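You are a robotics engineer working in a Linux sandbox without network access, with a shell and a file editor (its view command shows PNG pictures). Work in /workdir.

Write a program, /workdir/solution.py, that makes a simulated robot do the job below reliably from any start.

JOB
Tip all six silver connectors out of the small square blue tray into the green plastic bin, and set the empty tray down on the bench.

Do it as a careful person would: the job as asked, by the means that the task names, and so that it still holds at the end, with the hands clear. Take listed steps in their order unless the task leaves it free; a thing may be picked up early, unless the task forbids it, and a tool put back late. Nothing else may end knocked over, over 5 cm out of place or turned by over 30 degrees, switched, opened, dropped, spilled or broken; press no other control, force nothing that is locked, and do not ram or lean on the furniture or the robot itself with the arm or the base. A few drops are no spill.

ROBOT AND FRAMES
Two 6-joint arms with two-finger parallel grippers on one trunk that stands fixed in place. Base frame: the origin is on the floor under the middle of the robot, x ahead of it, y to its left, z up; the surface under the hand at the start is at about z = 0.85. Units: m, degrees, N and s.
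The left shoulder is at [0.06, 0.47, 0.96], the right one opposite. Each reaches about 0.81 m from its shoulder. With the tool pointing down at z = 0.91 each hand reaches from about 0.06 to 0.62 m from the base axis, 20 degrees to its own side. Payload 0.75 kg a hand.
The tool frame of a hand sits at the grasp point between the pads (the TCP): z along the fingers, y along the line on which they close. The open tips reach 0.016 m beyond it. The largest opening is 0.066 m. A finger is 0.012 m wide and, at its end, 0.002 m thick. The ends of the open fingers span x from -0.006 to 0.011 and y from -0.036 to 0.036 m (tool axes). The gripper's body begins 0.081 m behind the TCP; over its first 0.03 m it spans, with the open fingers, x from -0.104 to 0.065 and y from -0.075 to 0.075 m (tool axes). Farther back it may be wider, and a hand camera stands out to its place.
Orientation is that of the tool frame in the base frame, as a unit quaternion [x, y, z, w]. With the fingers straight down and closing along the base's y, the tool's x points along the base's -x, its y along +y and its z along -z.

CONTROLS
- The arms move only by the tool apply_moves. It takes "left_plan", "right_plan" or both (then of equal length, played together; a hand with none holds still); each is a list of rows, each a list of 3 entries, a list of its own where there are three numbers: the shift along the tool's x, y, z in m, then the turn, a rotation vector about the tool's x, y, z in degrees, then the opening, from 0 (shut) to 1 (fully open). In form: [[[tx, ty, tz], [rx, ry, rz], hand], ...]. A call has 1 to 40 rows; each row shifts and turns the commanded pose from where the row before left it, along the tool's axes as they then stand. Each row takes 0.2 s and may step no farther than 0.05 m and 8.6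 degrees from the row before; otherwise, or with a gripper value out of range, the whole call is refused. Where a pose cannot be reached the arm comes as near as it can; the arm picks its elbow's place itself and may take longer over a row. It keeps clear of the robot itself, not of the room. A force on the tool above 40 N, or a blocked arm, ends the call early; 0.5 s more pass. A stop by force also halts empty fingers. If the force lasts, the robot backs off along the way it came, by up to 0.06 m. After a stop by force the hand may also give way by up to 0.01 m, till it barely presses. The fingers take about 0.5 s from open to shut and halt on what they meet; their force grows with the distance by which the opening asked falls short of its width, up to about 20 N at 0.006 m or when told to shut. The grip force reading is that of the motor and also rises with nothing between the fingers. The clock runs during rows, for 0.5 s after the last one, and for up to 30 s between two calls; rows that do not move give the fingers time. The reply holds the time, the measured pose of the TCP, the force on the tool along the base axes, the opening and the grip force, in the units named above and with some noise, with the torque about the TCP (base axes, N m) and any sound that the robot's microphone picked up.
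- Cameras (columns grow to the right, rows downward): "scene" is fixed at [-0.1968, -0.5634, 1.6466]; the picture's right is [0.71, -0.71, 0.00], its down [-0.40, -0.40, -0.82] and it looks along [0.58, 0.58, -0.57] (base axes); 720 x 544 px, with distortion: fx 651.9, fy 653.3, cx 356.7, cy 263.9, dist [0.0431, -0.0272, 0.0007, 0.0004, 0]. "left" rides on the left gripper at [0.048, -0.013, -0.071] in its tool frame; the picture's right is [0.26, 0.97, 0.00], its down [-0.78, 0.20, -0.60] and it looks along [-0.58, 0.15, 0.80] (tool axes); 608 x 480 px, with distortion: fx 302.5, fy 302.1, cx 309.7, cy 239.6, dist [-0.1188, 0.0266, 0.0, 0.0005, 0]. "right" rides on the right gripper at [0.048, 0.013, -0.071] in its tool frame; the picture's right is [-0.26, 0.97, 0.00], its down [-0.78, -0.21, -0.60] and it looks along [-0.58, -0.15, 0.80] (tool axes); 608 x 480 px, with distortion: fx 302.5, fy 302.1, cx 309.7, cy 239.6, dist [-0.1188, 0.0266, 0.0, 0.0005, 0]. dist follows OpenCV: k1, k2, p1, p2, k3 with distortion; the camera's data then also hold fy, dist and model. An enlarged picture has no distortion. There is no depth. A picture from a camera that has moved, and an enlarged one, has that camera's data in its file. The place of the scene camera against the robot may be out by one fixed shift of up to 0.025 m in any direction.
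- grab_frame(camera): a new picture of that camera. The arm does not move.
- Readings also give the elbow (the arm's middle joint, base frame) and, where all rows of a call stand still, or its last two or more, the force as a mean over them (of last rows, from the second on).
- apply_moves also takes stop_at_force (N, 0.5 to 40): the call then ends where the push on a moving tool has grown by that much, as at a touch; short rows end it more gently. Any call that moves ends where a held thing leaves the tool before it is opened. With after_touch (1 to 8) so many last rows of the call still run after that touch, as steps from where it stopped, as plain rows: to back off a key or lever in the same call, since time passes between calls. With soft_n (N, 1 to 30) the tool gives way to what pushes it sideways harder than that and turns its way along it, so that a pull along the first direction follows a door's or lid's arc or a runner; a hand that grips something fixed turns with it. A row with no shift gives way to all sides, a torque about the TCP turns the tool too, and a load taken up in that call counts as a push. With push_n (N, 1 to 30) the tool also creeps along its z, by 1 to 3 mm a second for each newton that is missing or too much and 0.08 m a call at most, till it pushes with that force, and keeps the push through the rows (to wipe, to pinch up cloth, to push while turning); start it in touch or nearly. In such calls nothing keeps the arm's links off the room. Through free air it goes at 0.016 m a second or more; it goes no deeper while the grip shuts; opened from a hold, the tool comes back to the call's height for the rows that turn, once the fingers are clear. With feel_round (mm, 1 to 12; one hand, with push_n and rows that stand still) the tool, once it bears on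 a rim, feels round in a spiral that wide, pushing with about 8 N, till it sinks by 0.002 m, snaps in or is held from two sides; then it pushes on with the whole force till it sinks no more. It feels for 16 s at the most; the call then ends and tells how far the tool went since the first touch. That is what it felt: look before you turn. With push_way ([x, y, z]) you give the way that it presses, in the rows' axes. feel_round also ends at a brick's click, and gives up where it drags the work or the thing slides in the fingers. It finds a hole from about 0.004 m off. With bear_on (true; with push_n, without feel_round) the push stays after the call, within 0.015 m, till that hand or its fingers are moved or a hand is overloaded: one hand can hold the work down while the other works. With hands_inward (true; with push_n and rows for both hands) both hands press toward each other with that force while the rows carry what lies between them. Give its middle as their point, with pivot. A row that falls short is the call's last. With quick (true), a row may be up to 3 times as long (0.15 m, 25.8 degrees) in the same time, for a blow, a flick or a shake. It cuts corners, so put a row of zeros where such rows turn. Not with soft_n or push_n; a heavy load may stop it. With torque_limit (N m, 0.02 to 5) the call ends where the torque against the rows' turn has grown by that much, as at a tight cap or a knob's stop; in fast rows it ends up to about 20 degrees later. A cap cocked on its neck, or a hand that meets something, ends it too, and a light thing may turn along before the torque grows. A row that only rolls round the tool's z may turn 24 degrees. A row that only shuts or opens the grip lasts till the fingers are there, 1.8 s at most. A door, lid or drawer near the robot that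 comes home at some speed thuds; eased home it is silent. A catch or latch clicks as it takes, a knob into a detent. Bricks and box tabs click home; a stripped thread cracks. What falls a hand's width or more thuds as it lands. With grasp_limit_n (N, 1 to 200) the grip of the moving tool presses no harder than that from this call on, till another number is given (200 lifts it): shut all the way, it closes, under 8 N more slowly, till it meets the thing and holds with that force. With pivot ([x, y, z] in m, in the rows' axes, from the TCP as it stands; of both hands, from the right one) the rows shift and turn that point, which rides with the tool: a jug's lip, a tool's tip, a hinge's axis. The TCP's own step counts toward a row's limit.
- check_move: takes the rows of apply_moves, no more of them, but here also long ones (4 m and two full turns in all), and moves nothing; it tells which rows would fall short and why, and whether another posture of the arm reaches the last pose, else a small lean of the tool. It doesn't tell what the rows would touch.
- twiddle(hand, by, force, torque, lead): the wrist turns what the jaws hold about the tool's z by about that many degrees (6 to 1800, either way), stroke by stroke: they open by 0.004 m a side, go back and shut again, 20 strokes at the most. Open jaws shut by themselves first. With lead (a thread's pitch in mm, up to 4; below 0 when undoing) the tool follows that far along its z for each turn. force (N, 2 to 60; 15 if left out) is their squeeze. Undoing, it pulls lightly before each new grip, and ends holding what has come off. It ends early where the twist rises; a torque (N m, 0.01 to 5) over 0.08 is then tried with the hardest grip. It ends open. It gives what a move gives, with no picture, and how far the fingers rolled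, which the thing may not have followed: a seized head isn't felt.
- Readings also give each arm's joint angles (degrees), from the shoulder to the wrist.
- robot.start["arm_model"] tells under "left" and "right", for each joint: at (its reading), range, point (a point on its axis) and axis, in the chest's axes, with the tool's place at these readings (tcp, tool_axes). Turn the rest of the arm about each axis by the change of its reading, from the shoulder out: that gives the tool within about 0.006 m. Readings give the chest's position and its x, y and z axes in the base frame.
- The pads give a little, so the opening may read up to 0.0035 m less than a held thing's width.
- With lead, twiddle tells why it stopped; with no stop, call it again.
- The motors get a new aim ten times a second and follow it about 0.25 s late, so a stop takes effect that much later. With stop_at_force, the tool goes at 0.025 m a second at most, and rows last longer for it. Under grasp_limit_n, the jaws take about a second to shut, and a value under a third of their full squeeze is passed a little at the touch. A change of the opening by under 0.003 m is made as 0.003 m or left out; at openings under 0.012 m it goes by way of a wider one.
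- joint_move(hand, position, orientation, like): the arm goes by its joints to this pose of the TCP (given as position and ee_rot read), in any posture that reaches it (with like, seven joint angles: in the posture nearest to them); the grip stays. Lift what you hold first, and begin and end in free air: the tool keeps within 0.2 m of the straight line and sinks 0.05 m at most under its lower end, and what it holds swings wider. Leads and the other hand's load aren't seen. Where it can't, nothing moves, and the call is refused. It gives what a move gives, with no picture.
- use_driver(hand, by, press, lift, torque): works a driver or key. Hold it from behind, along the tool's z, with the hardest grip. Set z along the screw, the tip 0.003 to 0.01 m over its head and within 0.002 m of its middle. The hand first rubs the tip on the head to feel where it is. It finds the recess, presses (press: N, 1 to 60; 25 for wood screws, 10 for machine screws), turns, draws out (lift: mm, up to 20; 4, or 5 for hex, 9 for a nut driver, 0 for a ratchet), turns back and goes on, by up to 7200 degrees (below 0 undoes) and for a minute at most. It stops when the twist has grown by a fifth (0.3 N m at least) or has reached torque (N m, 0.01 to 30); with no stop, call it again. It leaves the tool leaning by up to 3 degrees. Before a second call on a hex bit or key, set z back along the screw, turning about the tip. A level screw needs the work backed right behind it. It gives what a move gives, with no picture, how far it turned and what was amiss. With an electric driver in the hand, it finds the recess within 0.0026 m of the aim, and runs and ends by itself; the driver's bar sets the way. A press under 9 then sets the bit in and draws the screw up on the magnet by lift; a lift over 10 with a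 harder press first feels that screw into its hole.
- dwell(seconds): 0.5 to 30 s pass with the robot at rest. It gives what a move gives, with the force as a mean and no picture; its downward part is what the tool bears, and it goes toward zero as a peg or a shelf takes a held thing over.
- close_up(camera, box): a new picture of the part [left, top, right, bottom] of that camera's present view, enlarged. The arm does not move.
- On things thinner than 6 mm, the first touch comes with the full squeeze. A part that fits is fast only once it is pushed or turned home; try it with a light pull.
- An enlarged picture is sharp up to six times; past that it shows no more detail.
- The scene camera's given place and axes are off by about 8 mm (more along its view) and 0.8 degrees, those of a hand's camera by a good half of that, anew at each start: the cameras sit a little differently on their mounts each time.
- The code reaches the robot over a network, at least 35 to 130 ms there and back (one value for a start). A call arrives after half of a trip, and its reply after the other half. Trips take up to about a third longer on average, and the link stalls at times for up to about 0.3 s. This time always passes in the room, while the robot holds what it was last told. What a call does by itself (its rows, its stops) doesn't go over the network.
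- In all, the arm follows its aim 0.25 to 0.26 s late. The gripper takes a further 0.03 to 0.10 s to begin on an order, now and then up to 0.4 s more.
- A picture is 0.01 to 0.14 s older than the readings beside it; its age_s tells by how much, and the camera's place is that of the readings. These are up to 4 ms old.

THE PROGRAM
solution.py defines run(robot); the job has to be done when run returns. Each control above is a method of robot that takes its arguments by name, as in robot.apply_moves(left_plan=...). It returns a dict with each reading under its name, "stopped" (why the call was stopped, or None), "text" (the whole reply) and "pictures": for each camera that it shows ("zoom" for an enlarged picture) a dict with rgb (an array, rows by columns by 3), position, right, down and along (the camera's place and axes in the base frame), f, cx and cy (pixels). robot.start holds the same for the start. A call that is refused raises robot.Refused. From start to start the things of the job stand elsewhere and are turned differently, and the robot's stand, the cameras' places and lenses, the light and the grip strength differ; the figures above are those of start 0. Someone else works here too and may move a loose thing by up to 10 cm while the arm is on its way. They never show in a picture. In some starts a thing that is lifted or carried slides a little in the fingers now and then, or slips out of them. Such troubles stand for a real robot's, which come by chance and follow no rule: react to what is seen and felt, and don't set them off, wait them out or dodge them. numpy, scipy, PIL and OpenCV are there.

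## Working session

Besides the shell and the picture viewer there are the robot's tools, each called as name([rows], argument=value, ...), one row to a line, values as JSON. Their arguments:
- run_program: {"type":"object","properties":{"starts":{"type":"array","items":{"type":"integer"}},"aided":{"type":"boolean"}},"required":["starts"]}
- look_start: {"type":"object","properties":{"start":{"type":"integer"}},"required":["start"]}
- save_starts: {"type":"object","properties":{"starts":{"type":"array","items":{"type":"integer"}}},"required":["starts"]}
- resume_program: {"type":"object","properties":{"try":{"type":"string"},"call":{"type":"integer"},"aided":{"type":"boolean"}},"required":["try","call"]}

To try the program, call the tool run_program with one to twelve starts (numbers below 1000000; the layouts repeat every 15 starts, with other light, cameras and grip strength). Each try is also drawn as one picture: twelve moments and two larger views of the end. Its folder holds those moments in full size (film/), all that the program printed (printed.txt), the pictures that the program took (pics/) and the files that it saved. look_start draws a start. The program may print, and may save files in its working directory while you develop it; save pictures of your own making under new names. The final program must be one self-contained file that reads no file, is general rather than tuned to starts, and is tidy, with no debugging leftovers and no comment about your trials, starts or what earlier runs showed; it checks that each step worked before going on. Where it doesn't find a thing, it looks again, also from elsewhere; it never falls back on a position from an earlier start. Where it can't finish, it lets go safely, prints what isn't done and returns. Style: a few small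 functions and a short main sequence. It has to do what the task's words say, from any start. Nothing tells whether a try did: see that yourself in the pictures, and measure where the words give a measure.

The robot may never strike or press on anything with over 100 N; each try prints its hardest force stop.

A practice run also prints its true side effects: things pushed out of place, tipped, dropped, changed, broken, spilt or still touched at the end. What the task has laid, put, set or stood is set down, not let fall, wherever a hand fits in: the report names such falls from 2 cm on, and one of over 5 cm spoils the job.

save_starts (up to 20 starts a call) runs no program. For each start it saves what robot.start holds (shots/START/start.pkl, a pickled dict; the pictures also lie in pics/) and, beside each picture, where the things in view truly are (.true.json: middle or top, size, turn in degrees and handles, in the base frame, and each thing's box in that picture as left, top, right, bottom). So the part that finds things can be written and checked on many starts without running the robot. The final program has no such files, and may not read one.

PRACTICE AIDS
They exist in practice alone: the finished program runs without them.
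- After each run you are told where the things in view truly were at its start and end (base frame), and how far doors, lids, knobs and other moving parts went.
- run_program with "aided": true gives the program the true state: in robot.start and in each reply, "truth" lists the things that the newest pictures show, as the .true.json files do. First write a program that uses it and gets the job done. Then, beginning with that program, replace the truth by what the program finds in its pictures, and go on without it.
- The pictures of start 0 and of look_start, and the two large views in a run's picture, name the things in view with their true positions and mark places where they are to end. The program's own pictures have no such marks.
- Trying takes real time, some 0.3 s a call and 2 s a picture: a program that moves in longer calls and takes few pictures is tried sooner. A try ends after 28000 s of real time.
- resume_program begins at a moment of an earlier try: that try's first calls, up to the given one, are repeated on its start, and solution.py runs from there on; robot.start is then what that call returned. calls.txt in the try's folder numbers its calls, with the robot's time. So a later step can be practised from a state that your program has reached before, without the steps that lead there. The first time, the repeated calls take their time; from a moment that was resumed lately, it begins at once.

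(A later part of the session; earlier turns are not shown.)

```bash
cd /workdir; cat dev/core.py
```

```text
"""Tip the connectors out of the blue tray into the green bin and put the tray back on the bench.

The right hand pinches one wall of the tray and rolls it over the bin; the left hand's camera watches the bin.
"""
from collections import namedtuple
from itertools import product

import cv2
import numpy as np
from scipy.optimize import least_squares
from scipy.spatial.transform import Rotation

BENCH = 0.85
HALF, WALL, RIM = 0.055, 0.0035, 0.016      # the tray's half side, wall and height
BIN_RIM = 0.11
CARRY = BENCH + BIN_RIM + 0.055             # the tray's underside on its way; the arm may sag by 0.035
WRIST, ARM = 0.2, 0.585                     # TCP to wrist; farthest the wrist is taken from the shoulder
OPEN, AJAR = 0.066, 0.018                   # the fingers' opening: full, and astride the tray's wall
APPROACH = ((0.10, 0.07), (0.055, 0.042), (0.03, 0.026), (0.018, 0.019))     # looks: how far back and up from the grip

# Tool frame: the fingertips' corner on the camera's side, and the outer corners of camera, rail, motor and wrist.
TIP = np.array([0.009, 0.0, 0.016])
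GRIPPER = np.array([*product([0.065], (-0.013, 0.013), [-0.084]),
                    *product((-0.025, 0.025), (-0.075, 0.075), (-0.073, -0.105)),
                    *product([-0.108], (-0.024, 0.024), (-0.09, -0.137)),
                    *product((-0.035, 0.035), (-0.035, 0.035), (-0.15, -0.22))])

# A thing has its origin in the middle of its underside. hues: OpenCV hue; yaws: first guesses;
# distance: how far a hand camera stays off to see it whole.
Thing = namedtuple("Thing", "name corners hues yaws distance")
TRAY = Thing("tray", np.array(list(product((-HALF, HALF), (-HALF, HALF), (0, RIM)))),
             (98, 120), range(0, 90, 30), 0.28)
BIN = Thing("bin", np.array([(x, y, z) for x in (-0.085, 0.085) for y, z in
                             ((-0.1, 0), (0.1, 0), (0.1, BIN_RIM), (-0.05, BIN_RIM), (-0.1, 0.055))]),
            (36, 80), range(0, 360, 45), 0.40)

# seen: the pose as the camera has it; pose: set upright; edge, fill: how well the outline matches (0 to 1).
Sighting = namedtuple("Sighting", "view seen pose edge fill")


class Setback(Exception):
    """A step went wrong, and can be tried again."""


class Impossible(Exception):
    """The job cannot be finished."""


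# ---------------------------------------------------------------- poses (4 x 4 matrices)

def pose(place=(0, 0, 0), rotation=np.eye(3)):
    T = np.eye(4)
    T[:3, :3], T[:3, 3] = rotation, place
    return T


def turn(axes, *degrees):
    return Rotation.from_euler(axes, np.squeeze(degrees), degrees=True).as_matrix()


def aim(heading, slant):
    """Tool axes with the fingers slanted from straight down toward the heading."""
    return turn("ZY", heading, -slant) @ np.diag([-1.0, 1.0, -1.0])


def about(point, rotation):
    return pose(point - rotation @ point, rotation)


def apply(T, points):
    return np.asarray(points, float) @ T[:3, :3].T + T[:3, 3]


def raised(T, by):
    return pose((0, 0, by)) @ T


def bearing(vector):
    return np.degrees(np.arctan2(vector[1], vector[0]))


def apart(A, B):
    return np.linalg.norm(A[:3, 3] - B[:3, 3])


def righting(T):
    """The least rotation that sets a pose upright."""
    return Rotation.align_vectors([[0, 0, 1]], [T[:3, 2]])[0].as_matrix()


def camera_pose(picture):
    return pose(picture["position"], np.transpose([picture["right"], picture["down"], picture["along"]]))


# ---------------------------------------------------------------- seeing

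class View:
    """One picture, with the ray of each pixel in the base frame. The camera may lean about the pivot."""

    def __init__(self, picture, camera=None, pivot=None):
        camera = camera_pose(picture) if camera is None else camera
        self.f, self.eye = picture["f"], camera[:3, 3]
        self.pivot = self.eye if pivot is None else pivot
        hsv = cv2.cvtColor(cv2.GaussianBlur(picture["rgb"], (0, 0), 0.7), cv2.COLOR_RGB2HSV)
        self.hue, self.saturation, self.value = np.moveaxis(hsv.astype(int), 2, 0)
        self.black = self.value < 0.3 * np.percentile(self.value, 80)
        lens = np.array([[self.f, 0, picture["cx"]], [0, picture.get("fy", self.f), picture["cy"]], [0, 0, 1]])
        pixels = np.indices(hsv.shape[:2], float)[::-1].reshape(2, -1).T.copy()
        flat = cv2.undistortPoints(pixels[:, None], lens, np.array(picture.get("dist", [0] * 5), float))
        rays = flat[:, 0] @ camera[:3, :2].T + camera[:3, 2]
        self.rays = (rays / np.linalg.norm(rays, axis=1, keepdims=True)).reshape(hsv.shape)

    def coloured(self, thing):
        return ((self.hue >= thing.hues[0]) & (self.hue <= thing.hues[1])
                & (self.saturation >= 65) & (self.saturation * self.value >= 20 * 255))

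    def scale(self, T):
        """Pixels to the metre at a pose."""
        return self.f / np.linalg.norm(T[:3, 3] - self.eye)

    def on_level(self, rays, z, T=np.eye(4)):
        """Where rays meet the plane at height z in the frame T, in that frame."""
        eye, rays = apply(np.linalg.inv(T), self.eye), rays @ T[:3, :3]
        return eye + rays * (z - eye[2]) / np.minimum(rays[..., 2:], -1e-6)

    def outside(self, thing, T, rays):
        """How many pixels each ray passes outside the outline of a thing at pose T (below 0: inside)."""
        sight = apply(T, thing.corners) - self.eye
        first, second = np.triu_indices(len(sight), 1)
        planes = np.cross(sight[first], sight[second])
        planes /= np.linalg.norm(planes, axis=1, keepdims=True)
        planes = np.vstack([planes, -planes])
        planes = planes[(planes @ sight.T).max(axis=1) < 1e-9]
        return self.f * (rays @ planes.T).max(axis=-1, initial=-1)

    def edge_rays(self, mask):
        """Up to 300 rays along the outer edge of a mask, but not along the black gripper or the picture's border."""
        grown = cv2.dilate(mask.astype(np.uint8), cv2.getStructuringElement(cv2.MORPH_CROSS, (3, 3)))
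        contours = cv2.findContours(grown, cv2.RETR_EXTERNAL, cv2.CHAIN_APPROX_NONE)[0]
        x, y = np.vstack([np.zeros((0, 1, 2), int), *contours])[:, 0].T
        hidden = np.pad((self.black & ~mask)[1:-1, 1:-1], 1, constant_values=True)
        keep = cv2.blur(hidden.astype(np.float32), (5, 5))[y, x] < 0.18
        return self.rays[y[keep], x[keep]][::1 + keep.sum() // 300]

    def upright(self, T):
        """The pose of a thing that stands level, without the camera's lean."""
        return about(self.pivot, righting(T)) @ T


def largest_patch(mask):
    labels = cv2.connectedComponents(mask.astype(np.uint8))[1]
    return labels == 1 + np.bincount(labels.ravel(), minlength=2)[1:].argmax()


def without_specks(mask, size=3):
    return cv2.morphologyEx(mask.astype(np.uint8), cv2.MORPH_OPEN, np.ones((size, size), np.uint8)) > 0


def fit(view, thing, rays, guess, doubt, tolerances):
    """The pose near guess whose outline follows the edge rays, to finer and finer tolerances (pixels).

    doubt: of the thing's x, y, z (m) and yaw, and of the camera's lean (degrees)."""
    sigma = np.array([*doubt[:3], *np.radians([doubt[3], doubt[4], doubt[4]])])
    level, lean = view.upright(guess), righting(guess).T

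    def seen(x):
        x = x * sigma
        tilt = Rotation.from_rotvec([x[4], x[5], 0]).as_matrix() @ lean
        return about(view.pivot, tilt) @ level @ pose(x[:3], Rotation.from_rotvec([0, 0, x[3]]).as_matrix())

    def misfit(x, tolerance):
        miss = view.outside(thing, seen(x), rays) / tolerance
        return np.concatenate([0.5 * np.sign(miss) * np.sqrt(np.log1p(miss ** 2)), x])

    x = np.zeros(6)
    for tolerance in tolerances:
        x = least_squares(misfit, x, args=(tolerance,), method="lm", max_nfev=120, xtol=1e-3, ftol=1e-4).x
    return seen(x)


def rated(view, thing, T, mask):
    """A sighting, rated by the share of the mask's edge on the outline and of the outline filled by the mask."""
    rays = view.edge_rays(mask)
    inside = (view.outside(thing, T, view.rays[::2, ::2]) < 0) & (mask | ~view.black)[::2, ::2]
    if len(rays) < 20 or not inside.any():
        return Sighting(view, T, view.upright(T), 0.0, 0.0)
    edge = np.mean(abs(view.outside(thing, T, rays)) < max(2, 0.0012 * view.scale(T)))
    return Sighting(view, T, view.upright(T), edge, mask[::2, ::2][inside].mean())


def sightings(view, thing, lean):
    """Each patch on the bench with the thing's colour and about its size, the best match first."""
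    _, labels, stats, _ = cv2.connectedComponentsWithStats(view.coloured(thing).astype(np.uint8))
    size, found = np.ptp(thing.corners, axis=0), []
    for label in np.flatnonzero(stats[1:, cv2.CC_STAT_AREA] > 150) + 1:
        mask = labels == label
        x, y, _ = view.on_level(view.rays[mask].mean(axis=0), BENCH + size[2] / 2)
        place = pose((x, y, BENCH))
        area = mask.sum() / view.scale(place) ** 2
        if 0.1 < x < 0.8 and abs(y) < 0.8 and 0.15 < area / (size[0] * size[1]) < 3:
            rays = view.edge_rays(mask)
            fits = [fit(view, thing, rays[::3], place @ pose(rotation=turn("z", yaw)),
                        (0.1, 0.1, 0.006, 60, lean), (0.01 * view.scale(place), 2)) for yaw in thing.yaws]
            T = min(fits, key=lambda T: np.minimum(abs(view.outside(thing, T, rays)), 3).sum())
            found.append(rated(view, thing, fit(view, thing, rays, T, (0.03, 0.03, 0.005, 10, lean / 2), [1]), mask))
    return sorted(found, key=lambda s: -s.edge * s.fill)


def follow(view, thing, guess, doubt):
    """A sighting of a thing that should be close to guess."""
    reach = 2.5 * max(doubt[:3]) * view.scale(guess)
    mask = largest_patch(view.coloured(thing) & (view.outside(thing, guess, view.rays) < reach))
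    return rated(view, thing, fit(view, thing, view.edge_rays(mask), guess, doubt, (reach / 4, 4, 1.5)), mask)


def contents(tray, least=0.004):
    """Points (tray frame) of whatever lies in a sighted tray and is at least so wide."""
    view = tray.view
    points = view.on_level(view.rays, RIM, tray.seen)
    other = (abs(points[..., :2]).max(axis=-1) < HALF - WALL) & ~view.coloured(TRAY) & ~view.black
    return points[without_specks(other, round(least * view.scale(tray.seen)))]


def is_tray(sighting):
    """Connectors hide little of a tray; a blue carton has a broad label."""
    return sighting.fill > 0.78 and not len(contents(sighting, 0.026))


def is_full_tray(sighting):
    return is_tray(sighting) and len(contents(sighting)) > 0


def is_bin(sighting):
    return sighting.fill > 0.75


def camera_shift(view, brightest, tool):
    """How far a hand camera sits from its given place (tool axes), from the open fingertips; None if unclear.

    brightest: each pixel's highest value in pictures from several poses, in which only the fingers stay dark."""
    rays, eye = view.rays @ tool[:3, :3], apply(np.linalg.inv(tool), view.eye)
    across, wanted = [], []
    for side in (-1, 1):
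        tip = TIP + [0, side * 0.0335, 0]
        sight = (tip - eye) / np.linalg.norm(tip - eye)
        near = rays @ sight > np.cos(0.25)
        dark = brightest < np.percentile(brightest[near], [3, 50]) @ [0.6, 0.4]
        finger = rays[largest_patch(without_specks(near & dark))]
        if not len(finger):
            return None
        ray = finger[np.argmax(finger @ (np.cross(sight, [0, -1, 0]) - [0, side * 0.45, 0]))]
        across.append(np.eye(3) - np.outer(ray, ray))
        wanted.append(across[-1] @ (tip - eye))
    shift, miss = np.linalg.lstsq(np.vstack(across), np.concatenate(wanted), rcond=None)[:2]
    return shift if miss[0] < 0.0012 ** 2 and np.linalg.norm(shift) < 0.02 else None


# ---------------------------------------------------------------- the hands

class Hand:
    """One arm with its gripper and camera. Poses are given as they truly lie: without the hand's seen lean."""

    def __init__(self, robot, name):
        self.robot, self.name = robot, name
        self.shoulder = np.add(robot.start["chest position"], robot.start["arm_model"][name]["point"][1])
        self.note(robot.start)
        self.home = self.command = self.reading
        self.home_joints = robot.start[name + "_joint angles"]
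        self.asked_opening = self.opening
        picture = robot.start["pictures"][name]
        self.mount = np.linalg.inv(self.reading) @ camera_pose(picture)
        self.brightest = View(picture).value
        self.lean, self.shift = np.eye(3), np.zeros(3)

    def note(self, reply):
        rotation = Rotation.from_quat(reply[self.name + "_ee_rot"]).as_matrix()
        self.reading = pose(reply[self.name + "_position"], rotation)
        self.opening = reply[self.name + "_opening"]

    @property
    def tool(self):
        return about(self.reading[:3, 3], self.lean) @ self.reading

    @property
    def holds_wall(self):
        return self.asked_opening == 0 and 0.0008 < self.opening < WALL + 0.002

    def overreach(self, T):
        return np.linalg.norm(apply(T, (0, 0, -WRIST)) - self.shoulder) - ARM

    def wrist_bend(self, T):
        """Degrees between forearm and tool. Near 0 the wrist has to spin round to follow."""
        to_wrist = apply(T, (0, 0, -WRIST)) - self.shoulder
        rise = np.arctan2(to_wrist[2], np.hypot(*to_wrist[:2])) - np.arccos(min(1, np.linalg.norm(to_wrist) / 0.606))
        forearm = turn("ZY", bearing(to_wrist), -np.degrees(rise))[:, 0]
        return np.degrees(np.arccos(forearm @ T[:3, 2]))

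    def play(self, rows):
        for first in range(0, len(rows), 40):
            plan = [[*row, min(1.0, self.asked_opening / OPEN)] for row in rows[first:first + 40]]
            reply = self.robot.apply_moves(**{self.name + "_plan": plan})
            self.note(reply)
            if reply["stopped"] or "out of reach" in reply["text"]:
                self.command = self.reading
                raise Setback(reply["stopped"] or f"the {self.name} hand fell short")

    def move(self, *targets, step=0.035, swing=7, onward=False):
        """Go through the poses in straight lines. onward: the arm goes on as it came, trailing by as much."""
        start = here = self.reading if onward else self.command
        rows = []
        for target in targets:
            target = about(target[:3, 3], self.lean.T) @ target
            shift = target[:3, 3] - here[:3, 3]
            spin = Rotation.from_matrix(here[:3, :3].T @ target[:3, :3]).as_rotvec(degrees=True)
            count = int(max(np.linalg.norm(shift) / step, np.linalg.norm(spin) / swing)) + 1
            for row in range(count):
                axes = here[:3, :3] @ Rotation.from_rotvec(spin * row / count, degrees=True).as_matrix()
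                rows.append([(shift @ axes / count).tolist(), (spin / count).tolist()])
            here = target
        self.command = self.command @ np.linalg.inv(start) @ here
        self.play(rows)

    def grip(self, opening):
        self.asked_opening = opening
        self.play([[[0, 0, 0], [0, 0, 0]]] * 3)

    def move_freely(self, target):
        """Move the empty hand straight, or by its joints where the arm's posture is in the way."""
        try:
            self.move(target)
        except Setback:
            self.note(self.robot.joint_move(hand=self.name, position=target[:3, 3].tolist(), like=self.home_joints,
                                            orientation=Rotation.from_matrix(target[:3, :3]).as_quat().tolist()))
            self.command = target

    def travel(self, target):
        """Go to a pose high above the bench with open fingers, rising clear of things first."""
        self.lean = np.eye(3)
        if self.tool[2, 3] < CARRY:
            self.move_freely(raised(self.tool, CARRY + 0.025 - self.tool[2, 3]))
        self.asked_opening = OPEN
        self.move_freely(target)

    def look(self):
        picture = self.robot.grab_frame(camera=self.name)["pictures"][self.name]
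        self.reading = camera_pose(picture) @ np.linalg.inv(self.mount)
        if self.opening > OPEN - 0.001:
            view = View(picture)
            self.brightest = np.maximum(self.brightest, view.value)
            shift = camera_shift(view, self.brightest, self.reading)
            self.shift = self.shift if shift is None else shift
        return View(picture, self.tool @ pose(self.shift) @ self.mount, self.reading[:3, 3])

    def look_at(self, place, distance, least_slant=-10):
        """A view with the place between the open fingertips, from as steeply above as the arm reaches."""
        sight = TIP - self.mount[:3, 3]
        point = self.mount[:3, 3] + distance * sight / np.linalg.norm(sight)
        for slant in range(least_slant, 45, 5):
            axes = aim(bearing(place - self.shoulder), slant)
            target = pose(place - axes @ point, axes)
            target[2, 3] = max(target[2, 3], CARRY + 0.025)
            if self.overreach(target) < 0:
                break
        self.travel(target)
        return self.look()

    def level_by(self, sighting):
        """Take the hand's lean from a thing that stands level."""
        self.lean = righting(sighting.seen) @ self.lean
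        return sighting.pose


# ---------------------------------------------------------------- the steps

def likely_places(hand, thing, wanted, last):
    """Where the thing was last seen, where the scene camera sees the like, then all over the hand's side."""
    if last is not None:
        yield last[:3, 3]
    scene = View(hand.robot.grab_frame(camera="scene")["pictures"]["scene"])
    found = [s for s in sightings(scene, thing, 1) if s.edge * s.fill > 0.2]
    yield from (s.pose[:3, 3] for s in sorted(found, key=lambda s: not wanted(s)))
    for y, x in product((0.15, 0.0, 0.3), (0.35, 0.52)):
        yield np.array([x, y * np.sign(hand.shoulder[1]), BENCH])


def find(hand, thing, wanted, last=None):
    """A clear sighting from above by the hand's camera."""
    visited = []
    for likely in likely_places(hand, thing, wanted, last):
        queue = [likely]
        while queue and len(visited) < 16:
            place = queue.pop(0)
            if any(np.linalg.norm(place - other) < 0.03 for other in visited):
                continue
            visited.append(place)
            found = sightings(hand.look_at(place, thing.distance), thing, 3)
            for s in found:
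                if np.linalg.norm(s.pose[:3, 3] - place) < 0.06 and s.edge > 0.7 and wanted(s):
                    return s
            queue += [s.pose[:3, 3] for s in found if s.edge * s.fill > 0.35]
    raise Impossible(f"the {thing.name} was not found")


class BinWatch:
    """Finds the bin from above, then keeps it in sight from aside."""

    def __init__(self, hand):
        self.hand, self.pose = hand, None
        self.locate()

    def locate(self):
        self.pose = find(self.hand, BIN, is_bin, self.pose).pose
        view = self.hand.look_at(self.pose[:3, 3] + [0, 0, BIN_RIM / 2], 0.46, least_slant=15)
        self.seen = follow(view, BIN, self.pose, (0.015, 0.015, 0.006, 4, 3)).seen

    def moved(self):
        now = follow(self.hand.look(), BIN, self.seen, (0.01, 0.01, 0.001, 2, 0.1))
        return apart(now.seen, self.seen) > 0.012 or now.edge * now.fill < 0.35

    def in_the_way(self, points):
        """Whether any point is in or close to the bin."""
        near = abs(apply(np.linalg.inv(self.pose), points)) < BIN.corners.max(axis=0) + 0.02
        return near.all(axis=1).any()


def grip_pose(wall, back=0.0, up=0.0):
    """The tool, in the tray's frame, slanted along +x with its fingers astride the wall at +y (1) or -y (-1)."""
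    axes = aim(0, 50)
    return pose([0.004 - back, wall * (HALF - WALL / 2 + 0.003), 0.004 + up] - axes @ TIP, axes)


def choose_grip(hand, tray, watch, rank):
    """The tray's pose, turned so that its +x is the way to come in, and the wall to pinch."""
    points, options = contents(tray), []
    for quarter, wall in product(range(0, 360, 90), (-1, 1)):
        turned = tray.pose @ pose(rotation=turn("z", quarter))
        way = [turned @ grip_pose(wall, back, up) for back, up in (*APPROACH, (0, 0), (0, CARRY - BENCH))]
        if any(hand.overreach(T) > 0 or hand.wrist_bend(T) > 100 or watch.in_the_way(apply(T, GRIPPER)) for T in way):
            continue
        x, y, _ = (points @ turn("z", quarter)).T
        under_finger = np.sum((abs(x + 0.008) < 0.022) & (y * wall > HALF - 0.015)) / tray.view.scale(tray.seen) ** 2
        straight = min(hand.wrist_bend(T) for T in way) < 12
        options.append((abs(bearing(turned[:3, 0]) - 20) / 90 + (wall > 0) + 3 * straight + under_finger / 0.00005,
                        turned, wall))
    if not options:
        raise Impossible("the tray cannot be reached")
    return sorted(options, key=lambda option: option[0])[rank % len(options)][1:]


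def pinch(hand, tray, wall):
    """Slide the fingers in astride the wall, looking at each stage, and shut them. Returns the tool's pose."""
    hand.move(tray @ grip_pose(wall, *APPROACH[0]))
    near = [s for s in sightings(hand.look(), TRAY, 3) if apart(s.pose, tray) < 0.05 and s.edge * s.fill > 0.4]
    if not near:
        raise Setback("the tray is no longer where it was")
    seen = hand.level_by(near[0])
    tray = seen @ pose(rotation=turn("z", 90 * round(bearing(seen[:3, :3].T @ tray[:3, 0]) / 90)))
    hand.asked_opening = AJAR
    for stage, (back, up) in enumerate(APPROACH[1:]):
        hand.move(tray @ grip_pose(wall, back, up), step=0.012, onward=stage > 0)
        sighting = follow(hand.look(), TRAY, tray, (0.001, 0.008, 0.0005, 1, 0.1))
        if sighting.fill < 0.7 or sighting.edge < 0.25 or apart(sighting.pose, tray) > 0.015:
            raise Setback("the tray is no longer where it was")
        tray = hand.level_by(sighting)
    if abs((np.linalg.inv(tray) @ hand.tool - grip_pose(wall))[1, 3]) > 0.005:
        raise Setback("the fingers are not over the tray's wall")
    hand.move(tray @ grip_pose(wall, -0.002, -0.008), step=0.006, onward=True)
    hand.grip(0)
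    if not hand.holds_wall:
        raise Setback("the fingers did not get the tray's wall")
    return hand.tool


def check_hold(hand, wall):
    """Make sure by feel and by sight that the tray is in the fingers."""
    held = follow(hand.look(), TRAY, hand.tool @ np.linalg.inv(grip_pose(wall)), (0.005, 0.005, 0.005, 3, 3))
    if not hand.holds_wall or held.fill < 0.7:
        raise Setback("the tray is not in the fingers")


def pour_pose(hand, bin_pose, wall, tilt):
    """The tool's pose with the tray rolled by tilt, its far lip over the bin's middle and all above the bin's rim."""
    grip, rolled = grip_pose(wall), turn("x", wall * tilt)
    outward = bearing(bin_pose[:3, 3] - hand.shoulder)
    axes = turn("z", outward + wall * 25 - bearing(rolled @ grip[:3, 2])) @ rolled
    lip = np.array([0, -wall * HALF, RIM])
    lowest = ((np.vstack([TRAY.corners, apply(grip, GRIPPER)]) - lip) @ axes.T)[:, 2].min()
    height = np.interp(tilt, (0, 45), (CARRY, CARRY - 0.02)) - lowest
    tool = pose([*bin_pose[:2, 3], height] - axes @ lip, axes) @ grip
    short = max(0, 1.05 * hand.overreach(tool))
    if short > 0.045:
        raise Impossible("the bin is out of reach")
    return pose(turn("z", outward) @ [-short, 0, 0]) @ tool


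def carry_to_bin(hand, watch, place, wall):
    for _ in range(3):
        hand.move(raised(place, CARRY - BENCH), step=0.02, swing=5)
        check_hold(hand, wall)
        if watch.moved():
            watch.locate()
        hand.move(pour_pose(hand, watch.pose, wall, 0), step=0.025, swing=5)
        if not watch.moved():
            return
    raise Setback("the bin does not stay where it is")


def tip_out(hand, bin_pose, wall):
    path = [pour_pose(hand, bin_pose, wall, tilt) for tilt in np.linspace(0, 120, 13)]
    hand.move(*path[1:], step=0.02, swing=4)
    hand.grip(0)
    hand.move(*path[-2::-1])


def set_down(hand, watch, place, wall):
    """Put the held tray back where the tool pinched it, or as near as the bin allows, and let go."""
    if hand.tool[2, 3] > place[2, 3] + 0.06:
        hand.move(raised(place, CARRY - BENCH), step=0.025, swing=5)
    if watch.moved():
        watch.locate()
    body = np.vstack([GRIPPER, apply(np.linalg.inv(grip_pose(wall)), TRAY.corners)])
    while watch.in_the_way(apply(place, body)):
        place = pose(turn("z", bearing(place[:3, 3] - watch.pose[:3, 3])) @ [0.01, 0, 0]) @ place
    hand.move(raised(place, hand.tool[2, 3] - place[2, 3]), raised(place, 0.03), step=0.02)
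    hand.move(raised(place, -0.003), step=0.007, onward=True)
    hand.grip(AJAR)


def pour_once(hand, watch, tray, rank):
    turned, wall = choose_grip(hand, tray, watch, rank)
    place = pinch(hand, turned, wall)
    try:
        carry_to_bin(hand, watch, place, wall)
        tip_out(hand, watch.pose, wall)
    finally:
        if hand.holds_wall:
            set_down(hand, watch, place, wall)


def empty_tray(hand, watch):
    """Pour till the tray is seen standing empty on the bench."""
    tray = find(hand, TRAY, is_full_tray)
    for attempt in range(8):
        try:
            pour_once(hand, watch, tray, attempt // 2)
        except Setback as setback:
            print("Looking again:", setback)
            hand.grip(AJAR)
        tray = find(hand, TRAY, is_tray, tray.pose)
        if not len(contents(tray)):
            return
    raise Impossible("connectors are still in the tray")


def run(robot):
    hand, watcher = Hand(robot, "right"), Hand(robot, "left")
    try:
        watch = BinWatch(watcher)
        empty_tray(hand, watch)
        find(watcher, BIN, is_bin, watch.pose)
        print("Done")
    except (Impossible, Setback, robot.Refused) as reason:
        print("Not done:", reason)
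    for each in (hand, watcher):
        try:
            each.travel(each.home)
        except robot.Refused as reason:
            print(f"The {each.name} hand is not back:", reason)
```

```bash
cd /workdir; cat dev/debug.py; cat dev/ev.py; ls runs; ls runs/010_start23
```

```text
# ======== development only ========
import pickle as _pk, sys as _sys, traceback as _tb
np.set_printoptions(precision=4, suppress=True, linewidth=200)
_log = open('log.txt', 'w')
def _p(*a): print(*a, file=_log, flush=True)
def _who():
    f = _sys._getframe(2); n = []
    while f and len(n) < 3:
        if f.f_code.co_name not in ('play', 'move', 'look', '_run', 'run', '_w', 'travel', 'move_freely', 'look_at', '<listcomp>', '<genexpr>') and f.f_globals is globals(): n.append(f.f_code.co_name)
        f = f.f_back
    return n[0] if n else 'run'
class _R:
    def __init__(s, r): s.r, s.start, s.Refused, s.n, s.truth = r, r.start, r.Refused, 0, None
    def __getattr__(s, k):
        def call(**kw):
            z = getattr(s.r, k)(**kw); s.n += 1; t = ''
            if 'truth' in z:
                s.truth = z['truth']
                t = [(x['name'][-4:], x['centre'], x['yaw'], x['tilt']) for x in z['truth'] if x['name'] in ('screws tray', 'returns bin')]
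            if k == 'grab_frame':
                _pk.dump((dict(z['pictures'][kw['camera']]), z.get('truth')), open(f'p{s.n:03d}.pkl', 'wb'))
                _p(s.n, 'PIC', kw['camera'], _who(), t)
            elif k == 'apply_moves':
                h = 'left' if 'left_plan' in kw else 'right'; H = _hands[h]
                _p(s.n, z['time'], h[0], _who(), len(kw[h + '_plan']), z[h + '_position'], 'trail', ((z[h + '_position'] - H.command[:3, 3]) * 1000).round().astype(int), 'o', z[h + '_opening'], 'F', z[h + '_force'], z['stopped'] or '', z.get('heard', ''), t)
            return z
        return call
_hands = {}
_init = Hand.__init__
def _i(self, robot, name): _init(self, robot, name); _hands[name] = self
Hand.__init__ = _i
_rated = rated
def rated(view, thing, T, mask):
    s = _rated(view, thing, T, mask); x = ''
    if thing is TRAY and 'right' in _hands:
        x = 'tip', (apply(np.linalg.inv(T) @ _hands['right'].tool, TIP) * 1000).round(1)
    if s.edge * s.fill > .15: _p('     see', thing.name, s.pose[:3, 3].round(4), 'yaw %.1f' % bearing(s.pose[:3, 0]), 'lean', Rotation.from_matrix(righting(T).T).as_rotvec(degrees=True)[:2].round(1), 'e %.2f f %.2f' % (s.edge, s.fill), *x)
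    return s
_run = run
def run(robot):
    try: _run(_R(robot))
    except Exception: _p(_tb.format_exc()); raise
    _p('shifts', [h.shift.round(4) for h in _hands.values()])
import sys,glob,pickle,re,numpy as np
for d in sorted(glob.glob(f'/workdir/runs/{sys.argv[1]}_*'),key=lambda x:int(x.split('start')[1])):
    L=open(d+'/log.txt').read().split('\n'); out=d.split('/')[-1]
    c,t=pickle.load(open(sorted(glob.glob(d+'/p0*.pkl')+glob.glob(d+'/p1*.pkl'))[-1],'rb'))
    if t:
        b=[x for x in t if x['name']=='returns bin']
        if b:
            a=np.radians(b[0]['yaw']); R=np.array([[np.cos(a),-np.sin(a)],[np.sin(a),np.cos(a)]])
            P=np.array([(np.array(x['centre'][:2])-b[0]['centre'][:2])@R for x in t if x['name']=='camera connector']).reshape(-1,2)
            out+=f' in {int(((abs(P[:,0])<.085)&(abs(P[:,1])<.1)).sum())}/{len(P)}'
    for i,l in enumerate(L):
        if ' r grip ' in l and ' r pinch ' in L[i-1]:
            tips=[re.search(r'tip \[(.*)\]',x).group(1).split() for x in L[i-3:i] if 'tip [' in x]
            tr=lambda x:(re.search(r"\('tray', \[(.*?)\]",x) or [0,'0,0,0'])[1]
            y=[float(tr(x).split(',')[1]) for x in (L[i-1],l)]
            out+=f" | C {tips[-1] if tips else ''} {re.search(r'trail .*? o',L[i-1])[0][6:-2]} dy {1000*(y[1]-y[0]):.0f} {re.search(r' o [0-9.]*',l)[0]}"
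        if 'PIC right check_hold' in l: out+=' held '+re.sub(r'.*lean','',L[i+1])
        if 'stopped' in l: out+=' STOP '+l[:20]+l[l.index('stopped'):][:70]
    print(re.sub(r' +',' ',out).replace("'",''),'|',open(d+'/printed.txt').read().replace('\n','; '))
002_start5
003_start5
004_start5
005_start5
006_start0
006_start1
006_start10
006_start11
006_start12
006_start2
006_start3
006_start4
006_start6
006_start7
006_start8
006_start9
007_start0
007_start8
008_start1
008_start11
008_start13
008_start14
008_start2
008_start3
008_start4
008_start6
008_start7
008_start9
009_start2
010_start11
010_start18
010_start20
010_start21
010_start22
010_start23
010_start24
010_start25
010_start26
010_start27
calls.txt
film
film.png
log.txt
p001.pkl
p003.pkl
p005.pkl
p006.pkl
p008.pkl
p010.pkl
p012.pkl
p014.pkl
p016.pkl
p023.pkl
p025.pkl
p027.pkl
p029.pkl
p031.pkl
p038.pkl
p040.pkl
p042.pkl
p044.pkl
p046.pkl
p050.pkl
p051.pkl
p053.pkl
p058.pkl
p064.pkl
p066.pkl
pics
printed.txt
solution.py
```

```bash
cd /workdir; cat runs/010_start23/log.txt | cut -c1-230; cat runs/010_start23/printed.txt; cat runs/010_start23/calls.txt | head -40 | cut -c1-200
```

```text
1 PIC scene likely_places 
     see bin [0.4415 0.0477 0.8506] yaw -102.4 lean [ 0.3 -0.1] e 0.85 f 0.97
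2 3.3 l find 10 [0.3209, 0.1232, 1.1283] trail [ 1  0 -3] o 0.0661 F [-11.2, 16.5, -13.2]   
3 PIC left find 
     see bin [0.4349 0.0675 0.8497] yaw -100.6 lean [ 0.  -0.3] e 0.76 f 0.97
4 5.2 l locate 4 [0.2511, 0.1924, 1.1972] trail [ 1 -5 -6] o 0.0661 F [7.1, -10.2, 11.7]   
5 PIC left locate 
     see bin [0.435  0.0732 0.8472] yaw -101.1 lean [-0.6 -0.2] e 0.86 f 0.94
6 PIC scene likely_places 
     see tray [ 0.448  -0.141   0.8456] yaw 90.2 lean [-0.3 -0.4] e 1.00 f 0.90 tip [-325.7  160.4  301.2]
7 8.6 r find 11 [0.4088, -0.1431, 1.0367] trail [ 2 -1 -3] o 0.0661 F [-19.3, -18.3, -11.8]   
8 PIC right find 
     see tray [ 0.4503 -0.1581  0.8517] yaw 1.6 lean [-0.6  3.4] e 1.00 f 0.90 tip [-48.5   9.9 169.9]
9 11.9 r pinch 11 [0.3511, -0.217, 0.9392] trail [ 2  0 -4] o 0.0661 F [5.3, 7.6, 0.0]   
10 PIC right pinch 
     see tray [ 0.4652 -0.1754  0.848 ] yaw 86.8 lean [-2.4  1.2] e 0.73 f 0.91 tip [-47.4 104.6  74.1]
     see tray [ 0.6046 -0.4822  0.8586] yaw 78.9 lean [-4.6  6. ] e 0.47 f 0.81 tip [213.7 291.8  64.2]
11 14.0 r pinch 6 [0.4029, -0.2334, 0.9107] trail [-2 -5 -1] o 0.0182 F [-8.9, -8.7, 2.8]   
12 PIC right pinch 
     see tray [ 0.4646 -0.1722  0.8482] yaw -3.3 lean [ 0. -0.] e 0.55 f 0.90 tip [-50.9 -64.2  45. ]
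13 15.5 r pinch 3 [0.4277, -0.2262, 0.8958] trail [-2 -4  0] o 0.0182 F [-9.5, -8.0, 3.7]   
14 PIC right pinch 
     see tray [ 0.4643 -0.1707  0.8481] yaw -3.2 lean [-0. -0.] e 0.49 f 0.88 tip [-26.8 -57.5  30. ]
15 16.7 r pinch 2 [0.4406, -0.2256, 0.8891] trail [-2 -4  0] o 0.0182 F [-9.9, -8.8, 3.9]   
16 PIC right pinch 
     see tray [ 0.4646 -0.1699  0.8482] yaw -3.1 lean [ 0. -0.] e 0.42 f 0.88 tip [-13.9 -56.5  23.2]
17 18.8 r pinch 6 [0.4662, -0.2234, 0.8711] trail [ 4 -2  9] o 0.0182 F [-8.6, -7.4, 11.0]   
18 20.2 r grip 3 [0.4669, -0.2229, 0.8709] trail [ 4 -1  9] o 0.002 F [-6.1, -6.8, 9.3]   
19 22.6 r carry_to_bin 9 [0.466, -0.224, 0.9717] trail [ -1  -1 -64] o 0.0 F [-2.9, -3.5, -2.5] stopped in row 7 (right hand): the held thing left the tool; the commanded pose is now the measured one  
20 24.1 r grip 3 [0.466, -0.2239, 0.9717] trail [0 0 0] o 0.0179 F [-3.8, -3.7, -0.8]   
21 25.1 r find 2 [0.4671, -0.2225, 1.0252] trail [  1   1 -15] o 0.0179 F [0.6, 0.1, -8.3]   
22 27.9 r find 10 [0.4081, -0.1587, 1.0457] trail [-1  0  3] o 0.0661 F [-16.7, -13.6, -9.3]   
23 PIC right find 
     see tray [ 0.4499 -0.1791  0.8509] yaw 90.4 lean [-0.9  3.2] e 0.88 f 0.86 tip [ 13.7  49.9 179.6]
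     see tray [ 0.6116 -0.4665  0.8503] yaw 4.0 lean [0.9 1.1] e 0.39 f 0.49 tip [-190.9  314.3  180.8]
24 31.3 r pinch 11 [0.3511, -0.236, 0.9437] trail [3 0 2] o 0.0661 F [5.7, 5.2, 0.7]   
25 PIC right pinch 
     see tray [ 0.4655 -0.1969  0.8477] yaw -4.6 lean [-2.5  1.2] e 0.67 f 0.83 tip [-104.6  -46.9   78.5]
     see tray [ 0.5861 -0.4741  0.8535] yaw 70.8 lean [-6.6  5.2] e 0.51 f 0.77 tip [152.  293.7  73.3]
26 33.5 r pinch 6 [0.4026, -0.2499, 0.9153] trail [-1 -2  4] o 0.0182 F [-9.2, -7.7, 2.4]   
27 PIC right pinch 
     see tray [ 0.4651 -0.1944  0.848 ] yaw -4.6 lean [ 0. -0.] e 0.53 f 0.83 tip [-50.8 -60.5  49.3]
28 35.1 r pinch 3 [0.4269, -0.2486, 0.8949] trail [-2 -2  3] o 0.0182 F [-9.2, -7.7, 3.7]   
29 PIC right pinch 
     see tray [ 0.4654 -0.1926  0.8484] yaw -4.5 lean [ 0. -0.] e 0.46 f 0.81 tip [-27.4 -58.3  29. ]
30 36.4 r pinch 2 [0.4405, -0.2471, 0.8886] trail [-2 -2  3] o 0.0182 F [-10.6, -7.2, 4.2]   
31 PIC right pinch 
     see tray [ 0.4647 -0.192   0.8487] yaw -4.4 lean [ 0. -0.] e 0.50 f 0.83 tip [-13.2 -57.   22. ]
32 38.6 r pinch 6 [0.464, -0.2446, 0.8713] trail [ 3  1 12] o 0.0182 F [-7.4, -4.9, 10.2]   
33 40.1 r grip 3 [0.465, -0.2441, 0.8716] trail [ 4  2 12] o 0.002 F [-3.5, -0.1, 10.3]   
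34 42.3 r carry_to_bin 9 [0.4614, -0.2457, 0.9552] trail [ -4  -2 -81] o 0.0 F [-0.5, -0.7, 0.2] stopped in row 6 (right hand): the held thing left the tool; the commanded pose is now the measured one  
35 43.7 r grip 3 [0.4615, -0.2457, 0.9552] trail [0 0 0] o 0.0179 F [-1.5, -2.4, -0.4]   
36 45.0 r find 3 [0.4598, -0.246, 1.0255] trail [ -2   0 -14] o 0.0179 F [0.7, -0.2, -9.3]   
37 47.6 r find 10 [0.4075, -0.1791, 1.0419] trail [-2 -1  0] o 0.0658 F [-19.2, -14.9, -9.7]   
38 PIC right find 
     see tray [ 0.4437 -0.1879  0.851 ] yaw 0.7 lean [-0.4  2.8] e 0.78 f 0.86 tip [-44.9   2.8 176. ]
     see tray [ 0.6086 -0.4556  0.8492] yaw 93.4 lean [2.4 0.1] e 0.42 f 0.59 tip [281.3 194.2 178.7]
39 51.1 r pinch 12 [0.4996, -0.2884, 0.9443] trail [-2  1  2] o 0.0658 F [-16.0, -0.3, -0.3]   
40 PIC right pinch 
     see tray [ 0.4504 -0.181   0.858 ] yaw 90.8 lean [2.  0.8] e 0.70 f 0.93 tip [-102.3  -49.3   67.9]
41 53.1 r pinch 5 [0.5065, -0.2389, 0.9238] trail [-1 -1  3] o 0.0179 F [-15.9, -3.3, 1.7]   
42 PIC right pinch 
     see tray [ 0.4514 -0.1823  0.8575] yaw 90.5 lean [-0. -0.] e 0.57 f 0.94 tip [-50.2 -55.6  49. ]
43 54.6 r pinch 3 [0.5058, -0.2142, 0.9043] trail [-2 -1  2] o 0.0179 F [-13.2, -3.7, 3.5]   
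44 PIC right pinch 
     see tray [ 0.4519 -0.1827  0.8574] yaw 90.2 lean [-0.  0.] e 0.54 f 0.93 tip [-25.  -54.4  29.1]
45 55.9 r pinch 2 [0.5068, -0.2044, 0.8971] trail [-3 -2  1] o 0.0179 F [-15.9, -4.4, 3.4]   
46 PIC right pinch 
     see tray [ 0.452  -0.1832  0.857 ] yaw 90.1 lean [-0. -0.] e 0.47 f 0.93 tip [-14.3 -55.6  22.3]
47 57.9 r pinch 6 [0.5098, -0.1829, 0.8785] trail [-1 -1  9] o 0.0179 F [-14.2, -4.9, 8.6]   
48 59.4 r grip 3 [0.5099, -0.1823, 0.8787] trail [-1  0  9] o 0.002 F [-9.6, -5.5, 7.9]   
49 61.8 r carry_to_bin 9 [0.5126, -0.183, 1.0203] trail [  3  -1 -23] o 0.002 F [-0.5, 0.9, -10.4]   
50 PIC right check_hold 
     see tray [ 0.4601 -0.1826  0.9968] yaw 90.6 lean [-1.1  2. ] e 0.40 f 0.92 tip [  5.5 -53.2   6.2]
51 PIC left moved 
     see bin [0.4353 0.0728 0.8474] yaw -101.1 lean [-0.6 -0.2] e 0.89 f 0.95
52 65.4 r carry_to_bin 12 [0.4859, -0.0336, 1.0317] trail [-3 -4 -4] o 0.002 F [-11.0, -16.5, -4.7]   
53 PIC left moved 
     see bin [0.4355 0.0729 0.8469] yaw -101.0 lean [-0.6 -0.1] e 0.79 f 0.84
54 74.1 r tip_out 39 [0.3806, 0.0869, 1.1048] trail [ 2 -3 -5] o 0.002 F [-5.5, -17.9, 1.2]  thud, thud, thud, thud 
55 75.3 r grip 3 [0.3805, 0.087, 1.1056] trail [ 2 -3 -4] o 0.002 F [-5.8, -18.2, 1.0]   
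56 80.8 r tip_out 24 [0.4903, -0.0278, 1.0143] trail [  2   2 -22] o 0.002 F [15.1, 18.9, 1.0]   
57 83.8 r set_down 12 [0.5067, -0.1836, 1.044] trail [-3 -1  0] o 0.002 F [-18.9, -4.1, -5.2]   
58 PIC left moved 
     see bin [0.4343 0.0728 0.8474] yaw -100.8 lean [-0.6 -0.2] e 0.89 f 0.92
59 86.3 r set_down 8 [0.5103, -0.1821, 0.9152] trail [0 0 6] o 0.002 F [3.6, 0.1, 5.3]   
60 88.1 r set_down 6 [0.513, -0.179, 0.8874] trail [ 4  3 18] o 0.002 F [-0.2, -2.1, 14.4]   
61 89.5 r grip 3 [0.5119, -0.1796, 0.8786] trail [3 3 9] o 0.0179 F [-0.8, -2.2, 7.9]   
62 91.2 r find 5 [0.5142, -0.1779, 1.0213] trail [  2   2 -19] o 0.0179 F [-0.2, -0.1, -8.8]   
63 94.3 r find 12 [0.4015, -0.1884, 1.0433] trail [-1 -2  1] o 0.0658 F [-17.3, -14.4, -9.6]   
64 PIC right find 
     see tray [ 0.4528 -0.1837  0.8516] yaw -0.4 lean [-0.1  3.5] e 1.00 f 0.98 tip [-59.5 -12.  176.4]
     see tray [ 0.6078 -0.4623  0.8509] yaw 92.7 lean [0.9 1.2] e 0.53 f 0.58 tip [276.6 202.3 177.6]
65 96.2 l find 4 [0.3286, 0.1209, 1.1372] trail [-1 -2 -4] o 0.0661 F [-14.5, 16.3, -16.2]   
66 PIC left find 
     see bin [0.4407 0.0679 0.8516] yaw -100.7 lean [-0.3  1. ] e 0.84 f 0.94
67 99.3 r run 10 [0.3049, -0.471, 1.1521] trail [ 5 -2 -6] o 0.0658 F [0.9, 0.9, -7.7]   
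68 102.0 l run 10 [0.3064, 0.4639, 1.1547] trail [ 6 -6 -3] o 0.0661 F [11.0, -1.3, 7.7]   
shifts [array([ 0.0026, -0.0041, -0.0011]), array([-0.0045,  0.0049,  0.0048])]
Looking again: stopped in row 7 (right hand): the held thing left the tool; the commanded pose is now the measured one
Looking again: stopped in row 6 (right hand): the held thing left the tool; the commanded pose is now the measured one
Done
1 0.2 s grab_frame
2 3.3 s apply_moves
3 3.5 s grab_frame
4 5.2 s apply_moves
5 5.3 s grab_frame
6 5.6 s grab_frame
7 8.6 s apply_moves
8 8.7 s grab_frame
9 11.9 s apply_moves
10 12.0 s grab_frame
11 14.0 s apply_moves
12 14.2 s grab_frame
13 15.5 s apply_moves
14 15.6 s grab_frame
15 16.7 s apply_moves
16 16.9 s grab_frame
17 18.8 s apply_moves
18 20.2 s apply_moves
19 22.6 s apply_moves
20 24.1 s apply_moves
21 25.1 s apply_moves
22 27.9 s apply_moves
23 28.0 s grab_frame
24 31.3 s apply_moves
25 31.5 s grab_frame
26 33.5 s apply_moves
27 33.7 s grab_frame
28 35.1 s apply_moves
29 35.3 s grab_frame
30 36.4 s apply_moves
31 36.5 s grab_frame
32 38.6 s apply_moves
33 40.1 s apply_moves
34 42.3 s apply_moves
35 43.7 s apply_moves
36 45.0 s apply_moves
37 47.6 s apply_moves
38 47.7 s grab_frame
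39 51.1 s apply_moves
40 51.2 s grab_frame
```

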